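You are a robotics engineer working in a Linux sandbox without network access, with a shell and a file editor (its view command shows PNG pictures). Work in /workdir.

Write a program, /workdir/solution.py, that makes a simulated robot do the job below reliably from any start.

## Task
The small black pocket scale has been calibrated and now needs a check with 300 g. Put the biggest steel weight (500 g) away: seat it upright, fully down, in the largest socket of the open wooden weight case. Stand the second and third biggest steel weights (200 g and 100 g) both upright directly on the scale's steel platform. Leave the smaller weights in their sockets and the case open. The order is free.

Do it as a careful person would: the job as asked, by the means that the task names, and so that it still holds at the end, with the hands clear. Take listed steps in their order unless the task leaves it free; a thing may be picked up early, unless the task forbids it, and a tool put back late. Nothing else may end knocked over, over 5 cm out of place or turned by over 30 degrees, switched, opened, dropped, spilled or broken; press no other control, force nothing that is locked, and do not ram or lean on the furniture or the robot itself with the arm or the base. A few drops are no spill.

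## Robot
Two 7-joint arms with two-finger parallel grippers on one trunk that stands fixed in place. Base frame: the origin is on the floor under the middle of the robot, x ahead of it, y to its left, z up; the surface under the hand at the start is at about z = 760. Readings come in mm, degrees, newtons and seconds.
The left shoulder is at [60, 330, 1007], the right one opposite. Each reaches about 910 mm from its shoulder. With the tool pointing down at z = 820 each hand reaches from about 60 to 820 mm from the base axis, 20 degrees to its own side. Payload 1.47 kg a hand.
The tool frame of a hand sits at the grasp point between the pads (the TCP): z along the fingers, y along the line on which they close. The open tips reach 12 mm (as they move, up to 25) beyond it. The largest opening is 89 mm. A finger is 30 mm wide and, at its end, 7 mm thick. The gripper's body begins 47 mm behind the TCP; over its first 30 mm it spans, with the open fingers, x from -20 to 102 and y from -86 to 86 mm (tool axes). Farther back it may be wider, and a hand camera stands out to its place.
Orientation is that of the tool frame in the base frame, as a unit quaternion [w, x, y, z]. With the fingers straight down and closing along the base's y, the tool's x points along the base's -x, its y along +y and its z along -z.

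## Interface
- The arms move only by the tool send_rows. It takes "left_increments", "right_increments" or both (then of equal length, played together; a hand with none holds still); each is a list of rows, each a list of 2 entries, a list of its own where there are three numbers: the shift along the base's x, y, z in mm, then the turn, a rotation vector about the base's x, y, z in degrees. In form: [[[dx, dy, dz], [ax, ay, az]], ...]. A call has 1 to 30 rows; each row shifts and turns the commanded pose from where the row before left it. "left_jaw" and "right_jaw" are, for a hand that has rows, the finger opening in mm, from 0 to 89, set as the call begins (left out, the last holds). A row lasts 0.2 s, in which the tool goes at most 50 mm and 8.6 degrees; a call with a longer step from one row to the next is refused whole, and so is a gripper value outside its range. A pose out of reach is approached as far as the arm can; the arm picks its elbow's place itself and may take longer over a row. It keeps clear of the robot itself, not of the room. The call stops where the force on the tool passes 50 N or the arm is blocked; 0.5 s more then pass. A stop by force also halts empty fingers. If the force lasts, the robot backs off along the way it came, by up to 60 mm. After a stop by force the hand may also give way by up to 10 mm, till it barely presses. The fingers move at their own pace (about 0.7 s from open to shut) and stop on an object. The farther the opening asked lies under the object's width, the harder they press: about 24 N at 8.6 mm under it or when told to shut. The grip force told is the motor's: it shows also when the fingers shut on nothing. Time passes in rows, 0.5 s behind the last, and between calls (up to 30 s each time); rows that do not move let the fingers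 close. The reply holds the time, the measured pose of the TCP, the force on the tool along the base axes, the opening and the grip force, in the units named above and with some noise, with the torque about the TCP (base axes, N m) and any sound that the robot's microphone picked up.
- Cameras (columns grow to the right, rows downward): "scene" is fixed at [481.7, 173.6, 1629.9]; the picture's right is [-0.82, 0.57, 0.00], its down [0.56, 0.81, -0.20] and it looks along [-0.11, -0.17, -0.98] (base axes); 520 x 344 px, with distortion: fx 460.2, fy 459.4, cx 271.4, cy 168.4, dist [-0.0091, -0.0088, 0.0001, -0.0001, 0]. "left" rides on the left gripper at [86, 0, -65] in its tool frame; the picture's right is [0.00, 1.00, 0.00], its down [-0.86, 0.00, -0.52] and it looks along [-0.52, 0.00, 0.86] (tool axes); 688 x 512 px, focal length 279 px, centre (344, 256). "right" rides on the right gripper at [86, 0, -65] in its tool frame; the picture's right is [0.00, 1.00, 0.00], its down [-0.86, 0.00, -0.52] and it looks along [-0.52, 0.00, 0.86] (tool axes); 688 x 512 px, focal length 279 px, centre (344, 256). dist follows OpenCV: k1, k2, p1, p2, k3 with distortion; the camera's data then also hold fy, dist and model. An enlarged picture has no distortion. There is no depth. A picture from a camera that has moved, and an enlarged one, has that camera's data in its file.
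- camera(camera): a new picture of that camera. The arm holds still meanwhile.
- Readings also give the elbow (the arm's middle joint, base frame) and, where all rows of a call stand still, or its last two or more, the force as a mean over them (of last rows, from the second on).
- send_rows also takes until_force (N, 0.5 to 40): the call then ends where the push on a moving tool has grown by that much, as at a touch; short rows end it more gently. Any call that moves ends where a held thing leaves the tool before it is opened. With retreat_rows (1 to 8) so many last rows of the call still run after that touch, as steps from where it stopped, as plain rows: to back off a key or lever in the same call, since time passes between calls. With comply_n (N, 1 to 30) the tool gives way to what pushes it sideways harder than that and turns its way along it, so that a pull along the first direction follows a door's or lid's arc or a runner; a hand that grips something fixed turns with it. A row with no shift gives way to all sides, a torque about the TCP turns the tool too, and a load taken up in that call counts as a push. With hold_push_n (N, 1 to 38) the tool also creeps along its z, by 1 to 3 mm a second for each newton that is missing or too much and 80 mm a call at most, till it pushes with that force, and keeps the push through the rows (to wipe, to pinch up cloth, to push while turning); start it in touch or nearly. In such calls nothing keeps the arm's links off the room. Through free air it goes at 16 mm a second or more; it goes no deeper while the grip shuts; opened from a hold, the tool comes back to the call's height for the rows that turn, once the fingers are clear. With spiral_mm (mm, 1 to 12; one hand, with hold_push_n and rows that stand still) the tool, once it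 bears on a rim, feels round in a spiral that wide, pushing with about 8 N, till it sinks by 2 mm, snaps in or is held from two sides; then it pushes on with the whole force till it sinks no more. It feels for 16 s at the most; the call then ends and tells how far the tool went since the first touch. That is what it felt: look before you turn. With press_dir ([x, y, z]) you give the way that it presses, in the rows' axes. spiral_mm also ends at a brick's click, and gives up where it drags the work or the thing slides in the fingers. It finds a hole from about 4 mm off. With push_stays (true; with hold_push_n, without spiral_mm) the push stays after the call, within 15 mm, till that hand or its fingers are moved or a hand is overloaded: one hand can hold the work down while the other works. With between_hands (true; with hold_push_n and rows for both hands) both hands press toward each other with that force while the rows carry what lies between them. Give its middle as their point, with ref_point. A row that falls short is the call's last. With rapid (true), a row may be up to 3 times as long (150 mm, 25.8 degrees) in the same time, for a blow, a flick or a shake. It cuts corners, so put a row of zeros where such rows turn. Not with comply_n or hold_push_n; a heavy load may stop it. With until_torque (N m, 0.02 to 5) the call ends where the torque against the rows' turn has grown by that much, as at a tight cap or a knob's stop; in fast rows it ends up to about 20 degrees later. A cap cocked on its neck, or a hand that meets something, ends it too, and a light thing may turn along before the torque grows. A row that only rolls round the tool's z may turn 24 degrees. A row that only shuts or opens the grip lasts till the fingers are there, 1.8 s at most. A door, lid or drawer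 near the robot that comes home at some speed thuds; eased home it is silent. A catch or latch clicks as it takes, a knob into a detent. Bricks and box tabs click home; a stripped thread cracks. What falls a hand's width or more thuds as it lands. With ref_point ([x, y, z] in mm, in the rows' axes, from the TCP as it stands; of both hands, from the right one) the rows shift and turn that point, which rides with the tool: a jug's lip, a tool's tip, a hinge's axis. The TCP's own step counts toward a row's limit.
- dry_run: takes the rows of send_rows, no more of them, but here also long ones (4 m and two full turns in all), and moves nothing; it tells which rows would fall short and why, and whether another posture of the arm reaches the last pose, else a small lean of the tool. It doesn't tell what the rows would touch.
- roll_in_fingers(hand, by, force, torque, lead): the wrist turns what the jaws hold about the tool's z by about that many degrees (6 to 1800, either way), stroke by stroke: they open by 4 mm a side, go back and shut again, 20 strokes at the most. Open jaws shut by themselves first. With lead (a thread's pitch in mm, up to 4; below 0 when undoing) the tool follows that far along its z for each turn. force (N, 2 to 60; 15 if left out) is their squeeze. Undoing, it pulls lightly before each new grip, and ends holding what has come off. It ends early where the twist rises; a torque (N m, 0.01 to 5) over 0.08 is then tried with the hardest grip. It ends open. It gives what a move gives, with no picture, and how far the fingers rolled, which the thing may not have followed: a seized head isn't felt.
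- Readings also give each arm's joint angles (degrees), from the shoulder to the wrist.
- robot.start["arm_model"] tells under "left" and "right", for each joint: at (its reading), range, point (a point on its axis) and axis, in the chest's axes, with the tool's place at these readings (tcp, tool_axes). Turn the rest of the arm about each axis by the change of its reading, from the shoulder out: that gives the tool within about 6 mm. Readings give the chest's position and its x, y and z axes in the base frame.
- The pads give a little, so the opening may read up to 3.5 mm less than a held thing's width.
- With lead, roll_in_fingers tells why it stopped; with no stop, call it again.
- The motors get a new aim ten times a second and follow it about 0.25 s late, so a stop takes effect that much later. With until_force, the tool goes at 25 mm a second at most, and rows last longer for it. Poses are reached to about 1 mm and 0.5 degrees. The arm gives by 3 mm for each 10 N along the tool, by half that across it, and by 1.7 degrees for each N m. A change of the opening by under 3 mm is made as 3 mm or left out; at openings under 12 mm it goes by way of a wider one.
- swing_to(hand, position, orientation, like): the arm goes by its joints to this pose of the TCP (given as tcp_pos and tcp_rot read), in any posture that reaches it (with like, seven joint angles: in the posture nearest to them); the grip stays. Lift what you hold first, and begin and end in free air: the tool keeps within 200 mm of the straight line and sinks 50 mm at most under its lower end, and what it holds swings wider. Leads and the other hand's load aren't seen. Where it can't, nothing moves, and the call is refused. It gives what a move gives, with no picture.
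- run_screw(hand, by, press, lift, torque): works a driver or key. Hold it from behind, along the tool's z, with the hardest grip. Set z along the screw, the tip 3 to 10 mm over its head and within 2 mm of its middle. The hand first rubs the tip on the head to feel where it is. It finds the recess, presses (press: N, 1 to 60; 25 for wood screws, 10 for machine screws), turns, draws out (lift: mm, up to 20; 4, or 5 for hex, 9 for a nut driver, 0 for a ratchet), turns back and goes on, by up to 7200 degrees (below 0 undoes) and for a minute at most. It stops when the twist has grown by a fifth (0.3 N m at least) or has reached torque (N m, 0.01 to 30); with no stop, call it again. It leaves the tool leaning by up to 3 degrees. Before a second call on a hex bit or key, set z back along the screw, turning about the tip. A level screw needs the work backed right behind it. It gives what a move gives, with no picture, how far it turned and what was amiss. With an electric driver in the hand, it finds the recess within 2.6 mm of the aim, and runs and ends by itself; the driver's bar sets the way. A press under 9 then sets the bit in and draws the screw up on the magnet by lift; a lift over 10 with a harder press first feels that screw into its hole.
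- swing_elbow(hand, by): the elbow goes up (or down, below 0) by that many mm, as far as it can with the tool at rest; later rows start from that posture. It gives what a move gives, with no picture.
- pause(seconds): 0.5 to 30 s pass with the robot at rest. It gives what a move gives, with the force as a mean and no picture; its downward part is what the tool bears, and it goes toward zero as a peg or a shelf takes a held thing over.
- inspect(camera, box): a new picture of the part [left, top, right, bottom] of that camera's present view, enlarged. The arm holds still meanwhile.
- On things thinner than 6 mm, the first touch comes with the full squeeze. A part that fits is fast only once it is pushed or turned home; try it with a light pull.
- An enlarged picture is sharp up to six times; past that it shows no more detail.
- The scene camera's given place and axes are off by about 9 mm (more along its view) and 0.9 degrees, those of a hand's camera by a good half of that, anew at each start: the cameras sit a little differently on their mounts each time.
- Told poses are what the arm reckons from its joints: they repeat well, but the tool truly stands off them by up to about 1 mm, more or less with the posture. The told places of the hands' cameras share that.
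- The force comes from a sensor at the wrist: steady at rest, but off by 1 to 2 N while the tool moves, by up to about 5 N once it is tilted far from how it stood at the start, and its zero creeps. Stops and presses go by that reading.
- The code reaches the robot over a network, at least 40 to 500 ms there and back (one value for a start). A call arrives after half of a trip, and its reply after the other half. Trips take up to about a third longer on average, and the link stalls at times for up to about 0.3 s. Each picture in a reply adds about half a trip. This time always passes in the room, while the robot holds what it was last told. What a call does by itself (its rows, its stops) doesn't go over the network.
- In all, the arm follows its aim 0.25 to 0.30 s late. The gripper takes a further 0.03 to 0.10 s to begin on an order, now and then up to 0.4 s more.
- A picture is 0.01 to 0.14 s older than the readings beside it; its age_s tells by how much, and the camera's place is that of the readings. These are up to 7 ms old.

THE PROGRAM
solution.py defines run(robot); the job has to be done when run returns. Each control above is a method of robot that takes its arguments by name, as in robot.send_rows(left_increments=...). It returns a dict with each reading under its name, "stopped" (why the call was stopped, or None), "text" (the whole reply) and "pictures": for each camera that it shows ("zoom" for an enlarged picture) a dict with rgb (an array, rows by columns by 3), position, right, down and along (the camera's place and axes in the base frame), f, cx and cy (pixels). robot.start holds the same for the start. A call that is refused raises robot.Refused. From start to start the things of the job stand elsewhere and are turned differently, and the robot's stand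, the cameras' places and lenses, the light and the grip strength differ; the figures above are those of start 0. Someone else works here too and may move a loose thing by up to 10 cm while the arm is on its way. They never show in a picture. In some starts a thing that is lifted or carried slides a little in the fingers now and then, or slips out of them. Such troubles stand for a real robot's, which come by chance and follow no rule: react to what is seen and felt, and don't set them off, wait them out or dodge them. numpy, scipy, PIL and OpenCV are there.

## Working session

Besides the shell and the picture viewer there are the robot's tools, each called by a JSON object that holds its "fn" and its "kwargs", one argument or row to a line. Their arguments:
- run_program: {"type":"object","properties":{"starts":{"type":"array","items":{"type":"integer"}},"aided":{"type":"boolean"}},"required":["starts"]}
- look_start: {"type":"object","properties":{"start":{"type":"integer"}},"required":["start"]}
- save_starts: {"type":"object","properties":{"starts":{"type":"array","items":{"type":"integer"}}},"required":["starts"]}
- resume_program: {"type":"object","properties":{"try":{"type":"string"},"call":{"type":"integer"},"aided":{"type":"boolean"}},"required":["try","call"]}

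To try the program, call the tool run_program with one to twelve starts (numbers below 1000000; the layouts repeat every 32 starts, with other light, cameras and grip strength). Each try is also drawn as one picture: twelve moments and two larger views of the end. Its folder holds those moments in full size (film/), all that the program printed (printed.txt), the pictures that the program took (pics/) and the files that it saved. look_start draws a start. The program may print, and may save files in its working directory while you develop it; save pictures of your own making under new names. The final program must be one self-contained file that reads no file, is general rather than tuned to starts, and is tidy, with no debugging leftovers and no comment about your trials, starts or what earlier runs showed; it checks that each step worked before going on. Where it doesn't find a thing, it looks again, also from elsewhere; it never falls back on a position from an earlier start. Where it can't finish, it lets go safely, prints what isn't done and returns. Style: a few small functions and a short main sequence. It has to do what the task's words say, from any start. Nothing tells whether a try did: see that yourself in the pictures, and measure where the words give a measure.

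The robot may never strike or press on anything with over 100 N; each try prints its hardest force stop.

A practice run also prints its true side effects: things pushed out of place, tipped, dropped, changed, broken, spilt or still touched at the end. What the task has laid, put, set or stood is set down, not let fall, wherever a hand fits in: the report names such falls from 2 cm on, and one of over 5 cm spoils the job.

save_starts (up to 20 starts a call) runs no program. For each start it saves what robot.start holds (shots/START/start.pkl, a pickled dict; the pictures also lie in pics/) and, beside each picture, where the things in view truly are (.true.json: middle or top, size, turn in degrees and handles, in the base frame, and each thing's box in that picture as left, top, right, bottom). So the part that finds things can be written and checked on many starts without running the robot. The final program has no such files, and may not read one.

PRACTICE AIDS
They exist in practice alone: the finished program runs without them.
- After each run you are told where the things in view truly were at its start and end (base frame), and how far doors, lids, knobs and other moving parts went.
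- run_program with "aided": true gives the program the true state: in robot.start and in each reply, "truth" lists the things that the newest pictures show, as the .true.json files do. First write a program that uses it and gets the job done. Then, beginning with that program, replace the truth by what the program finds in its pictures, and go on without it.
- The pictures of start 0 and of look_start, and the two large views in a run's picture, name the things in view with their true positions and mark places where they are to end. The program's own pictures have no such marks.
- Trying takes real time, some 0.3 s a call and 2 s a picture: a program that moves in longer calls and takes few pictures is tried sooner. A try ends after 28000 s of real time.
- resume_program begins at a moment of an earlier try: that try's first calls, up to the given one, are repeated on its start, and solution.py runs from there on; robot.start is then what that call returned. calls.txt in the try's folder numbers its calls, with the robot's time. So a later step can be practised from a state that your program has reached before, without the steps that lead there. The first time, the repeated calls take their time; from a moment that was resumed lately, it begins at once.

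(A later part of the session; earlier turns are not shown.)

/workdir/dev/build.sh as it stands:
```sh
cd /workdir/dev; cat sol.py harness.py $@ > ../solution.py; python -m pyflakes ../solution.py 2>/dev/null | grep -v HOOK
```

```bash
cd /workdir; sed -n 330,680p dev/sol.py
```

```text
        self.note(robot.start)
        self.aim = self.position, self.rotation

    def note(self, reply):
        self.position, quaternion, self.opening, self.joints = (
            np.array(reply[f"{self.side}_{key}"]) for key in ("tcp_pos", "tcp_rot", "grip_width", "joint angles"))
        self.rotation = Rot.from_quat(np.roll(quaternion, -1))

    def leg(self, start, end, step, turn):
        """Poses on from one pose to another: a straight line, the shortest tilt, and the roll that the
        last joint allows."""
        a, b = start[1].apply(UP), end[1].apply(UP)
        tilt = unit(np.cross(a, b)) * np.arccos(np.clip(a @ b, -1, 1))
        roll = ((Rot.from_rotvec(tilt) * start[1]).inv() * end[1]).as_rotvec()[2]
        if abs(self.joints[6] - self.sign * np.degrees(roll)) > 195:
            roll -= 2 * np.pi * np.sign(roll)
        count = int(max(norm(end[0] - start[0]) / step, np.degrees(norm(tilt) + abs(roll)) / turn)) + 1
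        return [(start[0] + share * (end[0] - start[0]),
                 Rot.from_rotvec(share * tilt) * start[1] * Rot.from_rotvec(share * roll * UP))
                for share in np.linspace(0, 1, count + 1)[1:]]

    def way(self, stops, step, turn=7):
        return stops[:1] + [pose for pair in zip(stops, stops[1:]) for pose in self.leg(*pair, step, turn)]

    def rows_through(self, stops, step, turn=7):
        way = self.way([self.aim, *stops], step, turn)
        return [[(b[0] - a[0]).tolist(), (b[1] * a[1].inv()).as_rotvec(degrees=True).tolist()]
                for a, b in zip(way, way[1:])]

    def send(self, rows, jaw=None, feel=None):
        """Plays rows; tells whether they were ended by the touch asked for."""
        options = {f"{self.side}_increments": rows, f"{self.side}_jaw": jaw, "until_force": feel}
        reply, before = self.robot.send_rows(**{k: v for k, v in options.items() if v is not None}), self.opening
        self.note(reply)
        if reply["stopped"]:
            self.aim = self.position, self.rotation
        else:
            for shift, turn in rows:
                self.aim = self.aim[0] + shift, Rot.from_rotvec(turn, degrees=True) * self.aim[1]
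        if self.load is not None and abs(self.opening - before) > 1.5:
            raise Trouble("it slipped in the fingers")
        if reply["stopped"] and not feel:
            raise Trouble(reply["stopped"])
        return bool(reply["stopped"])

    def move(self, position, rotation=None, via=(), jaw=None, feel=None, step=35):
        """Goes to a pose. With feel it goes slowly, ends at a push of so many newtons and tells if it did."""
        rotation = self.aim[1] if rotation is None else rotation
        rows = self.rows_through([*via, (position, rotation)], min(step, 10) if feel else step)
        if any(self.send(rows[i:i + 30], jaw, feel) for i in range(0, len(rows), 30)):
            return True
        if norm(self.position - position) > 5 or (self.rotation * rotation.inv()).magnitude() > 0.05:
            self.aim = self.position, self.rotation
            raise FellShort("the arm fell short")
        self.aim = position + 0.4 * (self.position - position), rotation  # so that small errors do not add up
        return False

    def unwind(self, height):
        """Goes to a pose high up before the robot, and there brings the arm into its usual posture."""
        position, rotation = np.array([380, 230 * self.sign, height]), attitude(0, 15)
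        with suppress(FellShort):
            self.move(position, rotation)
        if np.abs(self.joints - POSTURE).max() > 50:
            with suppress(self.robot.Refused):
                self.note(self.robot.swing_to(hand=self.side, position=position.tolist(), like=POSTURE,
                                              orientation=np.roll(rotation.as_quat(), 1).tolist()))
                self.aim = self.position, self.rotation

    def creep(self, position, rotation=None, via=(), feel=6):
        """Goes slowly along a way that should be free."""
        if self.move(position, rotation, via, feel=feel):
            raise Trouble("something was in the way")

    def set_jaw(self, jaw):
        self.send([[[0, 0, 0], [0, 0, 0]]] * 2, float(jaw))

    def can_reach(self, position, rotation, height):
        """Whether the arm can come down to a pose from a height."""
        rows = self.rows_through([(np.r_[position[:2], height], rotation), (position, rotation)], 100, 25)
        return "short" not in self.robot.dry_run(**{f"{self.side}_increments": rows})["text"]

    def stretch(self, position, rotation):
        """How far the arm has to stretch for a pose."""
        along = rotation.apply(UP)
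        wrist = position - 247 * along - [60, 330 * self.sign, 1007]
        return np.hypot(norm(np.cross(wrist, along)) - 76, wrist @ along)

    def look(self):
        picture = self.robot.camera(camera=self.side)["pictures"][self.side]
        return View(picture, (self.position, self.rotation, self.opening)).mount(self.camera_error)

    def take_load(self, pose, width):
        """Notes how a weight sits in the fingers. The pads set it square to the line on which they close."""
        middle, axis = self.rotation.inv().apply([pose[:3] - self.position, axis_of(pose)])
        axis = unit(axis * ([1, 0, 1] if abs(axis[1]) < 0.5 else [0, 1, 0]))
        self.load = np.array([middle - HALF * width * axis, axis])

    def load_pose(self, width):
        foot, axis = self.rotation.apply(self.load)
        return weight_pose(self.position + foot, axis, width)

    def upright_pitch(self):
        """The pitch at which the load stands upright; 180 if it is held end to end."""
        x, y, z = self.load[1]
        return np.degrees(np.arctan2(-x, -z)) if abs(y) < 0.5 else 180

    def position_for(self, foot, rotation):
        """Where the TCP has to be for the load's foot to be at a point."""
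        return foot - rotation.apply(self.load[0])


# ---------------------------------------------------------------- the bench

class Thing:
    """The scale or the case."""

    def __init__(self, name, edges, boxes, least_score):
        self.name, self.outline, self.boxes, self.least_score = name, thing_outline(edges), boxes, least_score
        self.pose = None

    def at(self, point):
        return self.pose[:3] + turned(self.pose[3]).apply(point)

    def local(self, points):
        return (points - self.pose[:3]) @ turned(self.pose[3]).as_matrix()

    def find(self, views, centre, spans=(120, 120), margin=0.0):
        """Searches each view around a point of the table; keeps the best fit if it is good enough."""
        xs, ys = (c + np.arange(-span, span + 1, 7) for c, span in zip(centre, spans))
        poses = grid(xs, ys, centre[2:3], np.arange(-180, 180, 9))
        pose, score = max((fit(self.outline, [v], poses, (6, 6, 0, 6), 30) for v in views), key=lambda f: f[1])
        score = max(fit(self.outline, [view], pose, (1, 1, 1, 0.5))[1] for view in views)  # the height may be a bit off
        log("find", self.name, pose, score)  #D
        if score > self.least_score + margin:
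            self.pose = pose
        return score > self.least_score + margin


class Bench:
    """What is known of the table and the things on it, and the hand that works there."""

    def __init__(self, robot):
        self.hands = [Hand(robot, side) for side in ("left", "right")]
        self.hand, self.pitch, self.table = self.hands[0], 15, 760.0
        self.things = {"scale": Thing("scale", SCALE_EDGES, SCALE_BOXES, 0.75),
                       "case": Thing("case", CASE_EDGES, CASE_BOXES, 0.45)}
        self.where = {weight: weight.home for weight in WEIGHTS}  # a place, or else a pose
        self.suspect = []  # where weights were taken to be, but could not be picked up
        self.middle = self.before = None  # the middle of the work, and an overview of it in good order

    def foot(self, place):
        return self.things[place.thing].at(place.foot)

    def yaw(self, place):
        """The hand's yaw at a place: in line with its thing, and at the case away from the lid."""
        yaw = self.things[place.thing].pose[3]
        return yaw if place.thing == "case" else (yaw + 90) % 180 - 90

    def pose(self, weight):
        where = self.where[weight]
        return weight_pose(self.foot(where), UP, weight.width) if isinstance(where, Place) else where

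    def headroom(self, points, weight, margin, lid=True):
        """How high points are over all that is known within a margin of them, seen from above.
        The given weight is left out, and its socket is empty. The lid is hollow and may be left out too."""
        tops = [np.full(points.shape[:-1], self.table)]
        for thing in self.things.values():
            local = thing.local(points)[..., :2]
            tops += [self.table + top * ((local + margin > low) & (local - margin < high)).all(-1)
                     for low, high, top in thing.boxes if lid or (low, high, top) != LID]
        for other in set(WEIGHTS) - {weight}:
            pose = self.pose(other)
            over = norm(points[..., :2] - pose[:2], axis=-1) < other.width / 2 + margin
            tops.append(over * (pose[2] + HALF * other.width))
        floor = self.foot(weight.home if weight.home.sunk else weight.goal)
        inside = norm(points[..., :2] - floor[:2], axis=-1) < weight.width / 2 - margin
        return points[..., 2] - np.where(inside, floor[2], np.max(tops, 0))

    def survey(self, hands, things):
        """Looks over the table from one place after another until all these things are found."""
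        for x, y, height, margin in ((380, 230, 340, 0.15), (300, 130, 300, 0.15), (470, 130, 250, 0.1),
                                     (450, 380, 270, 0.1), (400, 200, 280, 0)):
            for hand in hands:
                with suppress(FellShort):
                    hand.move(np.array([x, y * hand.sign, self.table + height]), attitude(0, 15))
            views = [hand.look() for hand in hands]
            things = [t for t in things if not t.find(views, (540, 0, self.table), (270, 480), margin)]
            if not things:
                return
        raise Trouble(f"the {things[0].name} is not to be seen")

    def rise(self):
        hand, high = self.hand, self.table + HIGH
        if hand.position[2] < high - 10:
            hand.creep(hand.aim[0] + 30 * UP, feel=14)
            hand.move(np.r_[hand.aim[0][:2], high])

    def go_over(self, point, rotation):
        self.rise()
        self.hand.move(np.r_[point[:2], self.table + HIGH], rotation, jaw=70 if self.hand.load is None else None)

    def look_at(self, point, yaw=0, offset=(-34, 0, 0)):
        with suppress(FellShort):
            self.go_over(point + turned(yaw).apply(offset), attitude(yaw, self.pitch))
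        return self.hand.look()

    def overview(self):
        """A picture of the whole work, always from the same place."""
        with suppress(FellShort):
            self.rise()
            self.hand.move(self.middle + [-130, 0, 200], attitude(0, self.pitch), jaw=70)
        return self.hand.look()

    def look_at_place(self, place):
        """Looks at a place from above and finds its thing anew, following it if it has been moved."""
        thing = self.things[place.thing]
        for _ in range(4):
            before = self.foot(place)
            view = self.look_at(before, self.yaw(place))
            if not thing.find([view], thing.pose):
                self.survey([self.hand], [thing])
            elif norm(self.foot(place) - before) < 25:
                return view
        raise Trouble(f"the {thing.name} is not to be seen from close by")


# ---------------------------------------------------------------- the steps

def choose_hand(bench):
    """Takes the hand, and the least pitch, that reach all places with ease; parks the other hand."""
    points = [bench.foot(place) + 100 * UP for weight in WEIGHTS for place in (weight.home, weight.goal)]
    for bench.pitch in 15, 20, 25, 30:
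        stretch = [max(hand.stretch(p, attitude(0, bench.pitch)) for p in points) for hand in bench.hands]
        if min(stretch) < 625:
            break
    bench.hand, other = bench.hands if stretch[0] < stretch[1] else bench.hands[::-1]
    other.move(np.array([300, 450 * other.sign, bench.table + 340]), attitude(0, 0))
    bench.middle = np.mean(points, 0)


def get_ready(bench):
    """Finds the scale and the case, calibrates the working hand's camera and measures the table's height."""
    for hand in bench.hands:
        hand.unwind(bench.table + 340)
    bench.survey(bench.hands, bench.things.values())
    choose_hand(bench)
    hand, scale, case, views = bench.hand, bench.things["scale"], bench.things["case"], []
    for offset in (-150, 100 * hand.sign, 200), (-100, -40 * hand.sign, 150), (-80, 40 * hand.sign, 80):
        hand.move(bench.middle + offset, attitude(0, bench.pitch), jaw=89)
        views.append(hand.look())
    hand.camera_error, bench.table = calibrate(views, bench.table)
    scale.pose[2] = case.pose[2] = bench.table
    views = [view.mount(hand.camera_error) for view in views[1:]]
    if not case.find(views, case.pose):
        bench.survey([hand], [case])
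    views.append(bench.look_at_place(WEIGHTS[0].home))
    heights = [fit(thing.outline, views, thing.pose, (1.5, 1.5, 1.5, 1))[0][2] for thing in (scale, case)]
    scale.pose[2] = case.pose[2] = bench.table = np.mean([bench.table, *heights])
    log("table", hand.side, bench.pitch, scale.pose, *heights)  #D


def sight(bench, weight, view):
    """Fits a weight close to where it should be; None if it isn't there."""
    pose, where = bench.pose(weight), bench.where[weight]
    sunk = where.sunk if isinstance(where, Place) else 0
    around, lean = [0] if sunk else np.arange(-8, 9, 2), 2 if pose[3:].any() else 0
    poses = pose + grid(around, around, [0], [0], [0])
    pose, score = fit(weight_outline(weight.width, sunk), [view], poses, (1.5, 1.5, 0, lean, lean))
    log("sight", weight.name, pose, pose[:2] - bench.pose(weight)[:2], score)  #D
    return pose if score > (0.44 if isinstance(where, Place) else 0.3) else None


def resting_poses(bench, weight, spot, span):
    """A weight let down in all leans on all points around a spot."""
    around = np.arange(-span, span + 1, weight.width / 7)
    middles = grid(spot[0] + around, spot[1] + around, [0], [0], [0])
    poses = [weight_pose(bench.foot(place), UP, weight.width) for place in (weight.home, weight.goal)]
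    for lean, count in (0, 1), (15, 6), (30, 8), (50, 12), (70, 15), (90, 18):
        for toward in arc((0, 0, 0), lean, 0, 360, count + 1)[1:, :2]:
            middles[:, 2:] = 0, *toward
            middles[:, 2] -= bench.headroom(weight_points(middles, weight.width), weight, -2, lid=False).min(1)
            poses.append(middles.copy())
    return np.vstack(poses)


def unrest(bench, weight, poses):
    """From 0 to 1, how far poses are from rest: by sinking into things, or by lacking support to a side."""
    points = weight_points(poses, weight.width)
    sinking = (bench.headroom(points, weight, -2, lid=False) < -3).mean(1)
    touching = bench.headroom(points, weight, 2) < 3
    outward = (points - poses[:, None, :3]) @ arc((0, 0, 0), 1, 0, 330, 12)[:, :3].T
    support = np.where(touching[..., None], outward, -np.inf).max(1).min(1)
    return np.minimum(1, 10 * sinking + np.maximum(0, -support - 2) / 8)


def settled(bench, weight, pose):
    """The place that a weight stands in; else its pose, put right if it stands or lies on a level."""
    lean = norm(pose[3:])
    for place in weight.home, weight.goal:
        if lean < 6 and norm(foot_of(pose, weight.width) - bench.foot(place)) < 4:
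            return place
    for level, (usual, height) in itertools.product((0, 21, 25), ((0, HALF), (90, 0.5))):
        z = bench.table + level + height * weight.width
        if abs(lean - usual) < 6 and abs(pose[2] - z) <= 2:
            return np.r_[pose[:2], z, usual * unit(pose[3:])]
    return pose


def examine(bench, weight, spot, span, change):
    """Looks at a spot from three sides for a weight that rests there, best where the table has changed."""
    width, step, outline = weight.width, weight.width / 9, weight_outline(weight.width)
    views = [bench.look_at(spot, offset=offset) for offset in ((-10, 150, 0), (-90, 0, 0), (-10, -150, 0))]
    for thing in bench.things.values():
        thing.find(views, thing.pose, (21, 21), 0.15)

    def doubt(poses):
        moved = norm(foot_of(poses, width) - bench.foot(weight.home), axis=1) > 4
        unchanged = np.maximum(0, 1 - 3 * change(weight_points(poses, width)).mean(1))
        leaning = np.clip(norm(poses[:, 3:], axis=1) / 15 - 1, 0, 1)
        dull = np.maximum(0, 1 - 3 * rate(weight_outline(width, parts=[STREAKS]), views, poses, 0))
        failed = sum(norm(poses[:, :3] - point, axis=1) < width / 2 for point in bench.suspect)
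        return 0.2 * (unrest(bench, weight, poses) + unchanged * moved + dull * leaning) + 0.04 * failed

    poses = resting_poses(bench, weight, spot, span)
    poses = poses[np.argsort(-rate(outline, views, poses, 0.6 * step))[:10000]]
    pose, score = fit(outline, views, poses, (step, step, step, 10, 10), 30, doubt)
    log("examine", weight.name, pose, score, doubt(pose[None])[0], spot)  #D
    return pose, score


def search(bench, weight):
    """Finds a weight that is not where it should be: where the table has changed, or else near its last place."""
    last = bench.where[weight] = bench.pose(weight)
    change = change_between(bench.before, bench.overview(), bench.table)
    x, y, _ = bench.middle
    spots = grid(np.arange(x - 300, x + 200, 5), np.arange(y - 450, y + 450, 5), [bench.table + 20], [0], [0])
    amounts = change(weight_points(spots, 0.7 * weight.width)).mean(1)
    spots = np.vstack([bench.foot(weight.home), spots[amounts > 0.2, :3]])
    spots = distinct(spots, np.r_[1, amounts[amounts > 0.2]], 40, 4)
    for some, span in (spots, 50), ([last[:3]], 120):
        pose, score = max((examine(bench, weight, spot, span, change) for spot in some), key=lambda f: f[1])
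        log("search", weight.name, pose, score)  #D
        if score > 0.33:
            bench.where[weight] = settled(bench, weight, pose)
            return bench.pose(weight)
    raise Trouble("it is not to be seen")


def locate(bench, weight):
    """The pose of a weight, seen afresh."""
    where = bench.where[weight]
```

```bash
cd /workdir; sed -n 680,1000p dev/sol.py
```

```text
    where = bench.where[weight]
    pose = sight(bench, weight, bench.look_at_place(where)) if isinstance(where, Place) else None
    return search(bench, weight) if pose is None else pose


def at_goal(bench, weight, pose):
    off = norm(foot_of(pose, weight.width) - bench.foot(weight.goal))
    return norm(pose[3:]) < 8 and off < (3 if weight.goal.sunk else 5)


def grasp_offset(weight, pose, rotation, height):
    """Where the TCP goes, from a weight's middle, to have the pads on its axis at a height over its
    foot, with the tips no lower than the weight itself."""
    axis, along = axis_of(pose), rotation.apply(UP)
    offset = (height - HALF * weight.width) * axis - 15 * along
    lowest_tip = offset[2] + 25 * along[2] - 15 * norm(along[:2])
    underside = -weight.width * (HALF * abs(axis[2]) + norm(axis[:2]) / 2)
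    return offset + max(0, underside + 3 - lowest_tip) * UP


def grasps(bench, weight, pose):
    """The ways to grip a free weight, the better first: those that can be turned upright into the
    working attitude, open wide, sit on its middle and turn the hand little."""
    width, lean, heading = weight.width, norm(pose[3:]), np.degrees(np.arctan2(pose[4], pose[3]))
    usual, ways, ranked = attitude(bench.yaw(weight.goal), bench.pitch), [], []
    sides = [(heading, -lean), (heading + 180, lean)] if lean > 8 else [
        (bench.yaw(weight.goal) + turn, 0) for turn in range(-150, 181, 30)]
    for (yaw, tilt), pitch in itertools.product(sides, (bench.pitch, 0, 30, -20, -40, -60)):
        slant, cost = np.radians(pitch - tilt), 0 if 0 <= pitch - tilt <= 36 else 2
        ways.append((attitude(yaw, pitch), 0.95 * width + 10 * np.cos(slant), width, cost))
        if abs(slant) < 0.9:  # by the knob
            height = 1.3 * width + 10 * np.cos(slant) + 15 * abs(np.sin(slant))
            ways.append((attitude(yaw, pitch), height, 0.88 * width, cost + 2.5))
    if lean > 80:
        ways += [(attitude(heading + turn, 0), HALF * width, 2 * HALF * width, 3) for turn in (90, -90)]
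    for (rotation, height, size, cost), spare, shift in itertools.product(ways, (14, 8, 4), (0, 7, -7)):
        offset = grasp_offset(weight, pose, rotation, height) + rotation.apply([shift, 0, 0])
        cost += (rotation * usual.inv()).magnitude() / 4 + abs(shift) / 10 - spare / 10
        ranked.append((cost, Grasp(rotation, offset, size + spare, size)))
    return [grasp for _, grasp in sorted(ranked, key=lambda pair: pair[0])]


def choose_grasp(bench, weight, pose):
    """The best way to grip a weight that the arm reaches and that leaves the hand room."""
    where = bench.where[weight]
    if isinstance(where, Place) and where.sunk:
        rotation, height = attitude(bench.yaw(where), bench.pitch), weight.pinch + 10 / np.cos(np.radians(bench.pitch))
        return Grasp(rotation, grasp_offset(weight, pose, rotation, height), weight.opening, weight.width)
    for room, grasp in itertools.product((2.5, 0.5), grasps(bench, weight, pose)):
        position = pose[:3] + grasp.offset
        if (bench.headroom(position + grasp.rotation.apply(hand_points(grasp.opening)), weight, room).min() > 1
                and bench.hand.can_reach(position, grasp.rotation, bench.table + HIGH)):
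            log("grasp", room, (grasp.rotation * attitude(0, 0).inv()).as_euler("yzx", degrees=True), *grasp[1:])  #D
            return grasp
    raise Trouble("the fingers find no room around it")


def pick(bench, weight, pose):
    """Grips a weight, after a last look from close by."""
    hand, above, grasp = bench.hand, (weight.width + 5) * UP, choose_grasp(bench, weight, pose)
    bench.go_over(pose[:3] + grasp.offset, grasp.rotation)
    hand.set_jaw(grasp.opening)
    hand.creep(pose[:3] + grasp.offset + above)
    pose = sight(bench, weight, hand.look())
    if pose is None:
        bench.where[weight] = bench.pose(weight)
        raise Trouble("it was not there at the last look")
    position = pose[:3] + grasp.offset
    hand.creep(position + above)
    if hand.move(position, feel=4, step=3) and hand.position[2] > position[2] + 5:
        raise Trouble("the fingers did not get around it")
    hand.set_jaw(0)
    if not 0.8 * grasp.size < hand.opening < grasp.size + 3:
        hand.set_jaw(max(grasp.opening, hand.opening + 4))
        raise Trouble("the fingers did not close on it")
    hand.take_load(pose, weight.width)
    bench.where[weight] = pose


def check_load(hand, weight, view):
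    """Measures how the weight sits in the fingers now. It may well have slid down; a shift to the
    front or a tilt about the pads has to show clearly."""
    width, pose = weight.width, hand.load_pose(weight.width)
    across, pads = hand.rotation.apply([0, 1, 0]), hand.position + hand.rotation.apply(15 * UP)
    ways, outline = np.array([across, UP, np.cross(across, UP)]), weight_outline(width)

    def changed(changes):
        tilts = Rot.from_rotvec(changes[:, 3:] * across, degrees=True)
        feet = pads + tilts.apply(foot_of(pose, width) - pads) + changes[:, :3] @ ways
        return weight_pose(feet, tilts.apply(axis_of(pose)), width)

    changes = grid([0], np.arange(-30, 5, 2), np.arange(-4, 5, 2), np.arange(-30, 31, 5))
    change, score = fit(lambda changes, view: outline(changed(changes), view), [view], changes, (1.5, 1.5, 1.5, 3),
                        doubt=lambda c: np.abs(c) @ [0, 0.005, 0.015, 0.003] + 0.12 * c[:, 2:].any(1))
    log("load", weight.name, change, score)  #D
    if score > 0.35:
        hand.take_load(changed(change[None])[0], width)


def load_headroom(bench, weight, position, rotation):
    """How high the hand and its load, at a pose, are over all that lies under them or close by."""
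    hand = bench.hand
    points = np.vstack([hand_points(hand.opening), weight_points(weight_pose(*hand.load, weight.width), weight.width)])
    return bench.headroom(position + rotation.apply(points), weight, 5).min()


def lift(bench, weight, gap):
    """Raises the load clear of what it stands in or has met, and out of the lid; looks how it is held."""
    hand, case = bench.hand, bench.things["case"]
    points = weight_points(hand.load_pose(weight.width), weight.width)
    rise = max(0, gap - bench.headroom(points, weight, 5, lid=False).min())
    depth, along, _ = case.local(points).T
    inside = np.clip(depth[np.abs(along) < LID[1][1] - 5].max(initial=0) + 6 - LID[0][0], 0, 25)
    hand.creep(hand.aim[0] + turned(case.pose[3]).apply([-inside, 0, rise]), feel=14)
    check_load(hand, weight, hand.look())


def carry(bench, weight, point, rotation, gap):
    """Takes the load over a point, a gap above all on its way, so that it cannot fall far: straight on
    or along the front of the case, whichever keeps it lower."""
    hand, case, first, ways = bench.hand, bench.things["case"], bench.hand.aim[1], []
    foot = foot_of(hand.load_pose(weight.width), weight.width)
    front = [(case.at((-40 - weight.width / 2, v, 0)), first) for v in (case.local(foot)[1], 125)]
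    for detour in [], front:
        stops = [(foot, first), *detour, (point, rotation)]
        way = hand.way([(hand.position_for(np.r_[p[:2], bench.table], r), r) for p, r in stops], 5)
        heights = maximum_filter1d([gap - load_headroom(bench, weight, *pose) for pose in way], 3)
        ways.append((heights.sum(), [(p + height * UP, r) for (p, r), height in zip(way, heights)]))
    *via, end = min(ways, key=lambda way: way[0])[1]
    log("carry", max(p[2] for p, r in via) - end[0][2], len(via), [round(w[0]) for w in ways])  #D
    hand.creep(*end, via)


def sight_goal(bench, weight, view):
    """Where the weight's foot is to go, as this view shows it."""
    thing, sunk = bench.things[weight.goal.thing], weight.goal.sunk
    if not thing.find([view], thing.pose):
        bench.look_at_place(weight.goal)
        raise Trouble(f"the {thing.name} was not where it had been")
    goal = bench.foot(weight.goal)
    if sunk:
        rim, score = fit(thing_outline(RIM_EDGES), [view], np.r_[goal + sunk * UP, thing.pose[3]], (1, 1, 0, 0))
        log("rim", rim[:2] - goal[:2], score)  #D
        goal[:2] = rim[:2]
    return goal


def lower(hand, foot, sunk=0):
    """Lowers the load till it stands, most gently where it may meet an edge."""
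    down = hand.position_for(foot, hand.aim[1])
    for height, step, feel in (sunk + 5, 10, 3), (sunk + 3, 2, 3), (sunk - 4, 1, 3), (-8, 2, 7):
        if hand.move(down + height * UP, feel=feel, step=step):
            log("lower", hand.position - down)  #D
            if hand.position[2] > down[2] + 6:
                raise Trouble("it did not go all the way down")
            return
    raise Trouble("there was nothing under it")


def let_go(bench, weight):
    hand = bench.hand
    bench.where[weight], hand.load = hand.load_pose(weight.width), None
    hand.set_jaw(hand.opening + 4.5)


def put(bench, weight, gap, nudge):
    """Carries the held weight to its goal, sets it down there and lets go."""
    hand, place = bench.hand, weight.goal
    rotation = attitude(bench.yaw(place), hand.upright_pitch())
    carry(bench, weight, bench.foot(place), rotation, gap)
    view = hand.look()
    check_load(hand, weight, view)
    goal, pose = sight_goal(bench, weight, view), hand.load_pose(weight.width)
    foot = foot_of(pose, weight.width)
    if norm(goal[:2] - foot[:2]) > 5 or norm(pose[3:]) > 3:
        raise Trouble("it was not upright over its place")
    goal += turned(bench.yaw(place)).apply([nudge, 0, 0])
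    hand.creep(hand.position_for(np.r_[goal[:2], foot[2]], rotation))
    lower(hand, goal, place.sunk)
    let_go(bench, weight)
    bench.where[weight] = place


def put_aside(bench, weight, gap):
    """Sets the held weight down between the case and the scale: upright if the wrist allows,
    else lying with its knob toward the robot, from where it can be righted."""
    hand, pitch, radius = bench.hand, bench.hand.upright_pitch(), weight.width / 2
    middle = (bench.foot(WEIGHTS[0].home) + bench.foot(WEIGHTS[0].goal)) / 2
    spots = grid(middle[0] + np.arange(0, 201, 20), middle[1] + np.arange(-200, 201, 4), [bench.table])
    spot = min(spots[bench.headroom(spots, weight, 45) >= 0], key=lambda spot: norm(spot - middle))
    if -65 < pitch < 40:
        rotation = attitude(0 if pitch > -10 else 180, pitch)
    else:
        axis = axis_of(hand.load_pose(weight.width))
        level = Rot.align_vectors([unit(axis * [1, 1, 0])], [axis])[0]
        rotation = turned(180 - np.degrees(np.arctan2(axis[1], axis[0]))) * level * hand.rotation
        spot += [radius, 0, radius]
    carry(bench, weight, spot, rotation, gap)
    check_load(hand, weight, hand.look())
    lower(hand, spot)
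    let_go(bench, weight)


def recover(bench, weight, trouble):
    """Notes where a weight left the fingers; gives an arm that fell short its usual posture back."""
    hand = bench.hand
    print(f"The {weight.name} weight: {trouble}.")
    log("TROUBLE", weight.name, trouble)  #D
    if hand.load is not None and hand.opening < 15:
        bench.where[weight], hand.load = hand.load_pose(weight.width), None
    if isinstance(trouble, FellShort):
        with suppress(Trouble):
            bench.rise()
            hand.unwind(bench.table + 300)


def bring(bench, weight):
    """Works on a weight until it is seen at its goal. After each trouble the load is carried higher
    and aimed a little differently; after three it is set aside, to be gripped afresh."""
    hand, misses = bench.hand, 0
    if bench.where[weight] is weight.home:
        bench.before = bench.overview()
    for _ in range(24):
        try:
            if hand.load is None:
                pose = locate(bench, weight)
                if at_goal(bench, weight, pose):
                    bench.where[weight] = weight.goal
                    return
                bench.suspect.append(pose[:3])
                pick(bench, weight, pose)
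                misses, bench.suspect = 0, []
            gap = GAP + 10 * min(misses, 4)
            lift(bench, weight, gap)
            if misses < 3 and -5 < hand.upright_pitch() < 40:
                put(bench, weight, gap, (0, 1, -1)[misses])
            else:
                put_aside(bench, weight, gap)
        except Trouble as trouble:
            misses += 1
            recover(bench, weight, trouble)
    raise Trouble(f"the {weight.name} weight could not be brought to its place")


def withdraw(bench, weight):
    """Sets down a weight that is still held, aside or else right there, and takes the hand away."""
    hand = bench.hand
    if hand.load is not None:
        with suppress(Trouble):
            put_aside(bench, weight, 3 * GAP)
    if hand.load is not None:
        with suppress(Trouble):
            hand.move(np.r_[hand.aim[0][:2], bench.table], feel=5, step=3)
        let_go(bench, weight)
    with suppress(Trouble):
        bench.rise()


def run(robot):
    bench, weight = Bench(robot), None
    try:
        get_ready(bench)
        for weight in WEIGHTS * 2:  # the second round makes sure that all still holds
            bring(bench, weight)
    except (Trouble, robot.Refused) as trouble:
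        print(f"Stopped: {trouble}.")
        log("STOPPED", trouble)  #D
    withdraw(bench, weight)
    left = [f"the {weight.name} weight" for weight in WEIGHTS if bench.where[weight] is not weight.goal]
    print(f"Not in place: {', '.join(left)}." if left else "Done.")
```

```bash
cd /workdir; cat dev/harness.py; cat dev/drop.py; cat dev/rep.py; cat dev/rep2.py; sh dev/build.sh; wc -l solution.py
```

```text
# ---- dev harness
import pickle, traceback, time
np.set_printoptions(precision=2, suppress=True, linewidth=200)
_LOG = open("log.txt", "w"); _SHOTS = []; _T = {}
def log(*a): print(*[round(float(x), 2) if isinstance(x, (float, np.floating)) else x for x in a], file=_LOG, flush=True)
def _truth(r):
    for t in r.get("truth") or []:
        c = np.array(t.get("centre", t.get("top"))); n = t["name"]
        if "twenty" in n or "key" in n or "dish" in n: continue
        if n not in _T and "weight" in n or n in _T and (np.abs(c - _T[n]["c"]).max() > 1.5 or abs(t.get("tilt", 0) - _T[n].get("tilt", 0)) > 1): log("      TRUE", n, c, t.get("yaw"), t.get("tilt"))
        t["c"] = c; _T[n] = t
class _Robot:
    def __init__(s, robot): s.robot, s.start, s.Refused, s.last = robot, robot.start, robot.Refused, robot.start; _truth(robot.start)
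    def __getattr__(s, name):
        def call(**kw):
            if "HOOK" in globals():
                r = HOOK(s, name, kw)
                if r is not None: return r
            try: r = getattr(s.robot, name)(**kw)
            except s.Refused as e: log("   REFUSED", name, str(e)[:200]); raise
            side = kw.get("hand") or kw.get("camera") or ("left" if "left_increments" in kw else "right")
            if name in ("camera", "inspect"):
                _truth(r); p = dict(list(r["pictures"].values())[0]); p["png"] = cv2.imencode(".png", p.pop("rgb"))[1]
                if side != "scene": p.update(tcp=np.array(s.last[side + "_tcp_pos"]), rot=np.roll(s.last[side + "_tcp_rot"], -1), width=s.last[side + "_grip_width"])
                p.update(tag=len(_SHOTS), side=side, truth={k: dict(v) for k, v in _T.items()}); _SHOTS.append(p); log("   look", p["tag"])
            elif name == "dry_run": log("   dry", r["text"][:200].replace("\n", " "))
            else:
                s.last = r; opt = {k: v for k, v in kw.items() if "incre" not in k and k != "hand"}
                log(f"   {r['clock']:6.1f} {name[:5]} {side[0]}", r[side + "_tcp_pos"], "F", r[side + "_wrist_force"], "w", r[side + "_grip_width"], "J", *[round(j) for j in r[side + "_joint angles"]], opt or "", (r["stopped"] or "")[:75], *[l[:200] for l in r["text"].splitlines() if "out of reach" in l])
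                _truth(r)
            return r
        return call
_run = run
def run(robot):
    try: _run(_Robot(robot))
    except Exception: log(traceback.format_exc()); print("CRASH")
    finally: pickle.dump(_SHOTS, open("shots.pkl", "wb"))

_rng = np.random.default_rng(int(time.time() * 1e6) % 10**8 + __import__("os").getpid())
_drops = {"left": {38: 2, 28: 2, 22: 2}, "budget": None}
def HOOK(s, name, kw):
    """lets the weight go at a random point of its way, mostly near an edge or from higher up"""
    if name != "send_rows": return None
    side = "left" if "left_increments" in kw else "right"
    w, rows = s.last[side + "_grip_width"], kw[side + "_increments"]
    if kw.get(side + "_jaw") == 0:
        _drops["budget"] = _rng.uniform(5, 250); return None
    if kw.get(side + "_jaw") is not None or _drops["budget"] is None:
        _drops["budget"] = None; return None
    D = 38 if w > 32 else 28 if w > 23.5 else 22
    if _drops["left"][D] <= 0: return None
    L = np.cumsum([np.linalg.norm(r[0]) * (1 if D == 38 else 0.65) for r in rows])
    n = int((L < _drops["budget"]).sum())
    if n >= len(rows):
        _drops["budget"] -= L[-1]; return None
    _drops["left"][D] -= 1; _drops["budget"] = None
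    if n: s.robot.send_rows(**{side + "_increments": rows[:n], "until_force": 14})
    if EXTRA: s.robot.send_rows(**{side + "_increments": [[[0, 0, EXTRA], [0, 0, 0]]]})
    r = s.robot.send_rows(**{side + "_increments": [[[0, 0, 0], [0, 0, 0]]] * 3, side + "_jaw": w + 6})
    log("DROP", D, r[side + "_tcp_pos"])
    r = s.robot.send_rows(**{side + "_increments": [[[0, 0, 10], [0, 0, 0]]] * 5, "until_force": 14})
    r = s.robot.send_rows(**{side + "_increments": [[[0, 0, 0], [0, 0, 0]]] * 2, side + "_jaw": 0})
    r["stopped"] = "the held thing left the tool"; s.last = r
    return r
EXTRA = 0
import sys,glob,re
for d in sorted(glob.glob(f'/workdir/runs/{sys.argv[1]}_*'),key=lambda d:int(d.split('start')[1])):
    L=open(d+'/log.txt').read().splitlines(); print('==',d.split('/')[-1])
    for l in L:
        if re.search(sys.argv[2] if len(sys.argv)>2 else r'^(calib|table|lower|TROUBLE|STOPPED|load|carry|search|grasp|DROP|Trace|\w+Error)|REFUSED',l): print('  ',l[:170])
import sys,glob,re
for d in sorted(glob.glob(f'/workdir/runs/{sys.argv[1]}*'),key=lambda d:int(d.split('start')[1])):
    L=open(d+'/log.txt').read().splitlines(); print('==',d.split('/')[-1]); T={}
    for l in L:
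        m=re.match(r'\s+TRUE (\w+).*?(\[.*)',l)
        if m: T[{'calibration':'500','two':'200','hundred':'100'}.get(m[1],m[1])]=re.sub(r'\s+',' ',m[2]).replace('. ',' ').replace('.]',']')
        l=re.sub(r'\s+',' ',l)
        if l.startswith(('search','examine')): print('  ',l,'| true',T.get(l.split()[1]))
        elif re.search(r'^(TROUBLE|STOPPED|DROP|Trace|\w+Error)|REFUSED',l): print('  ',l[:150])
        elif l.startswith('grasp') and not re.match(r'grasp 2.5 \[-(15|20)\. +-?0\.',l): print('  ',l[:120])
        elif l.startswith('carry') and float(l.split()[1])>30: print('  ',l)
988 solution.py
```

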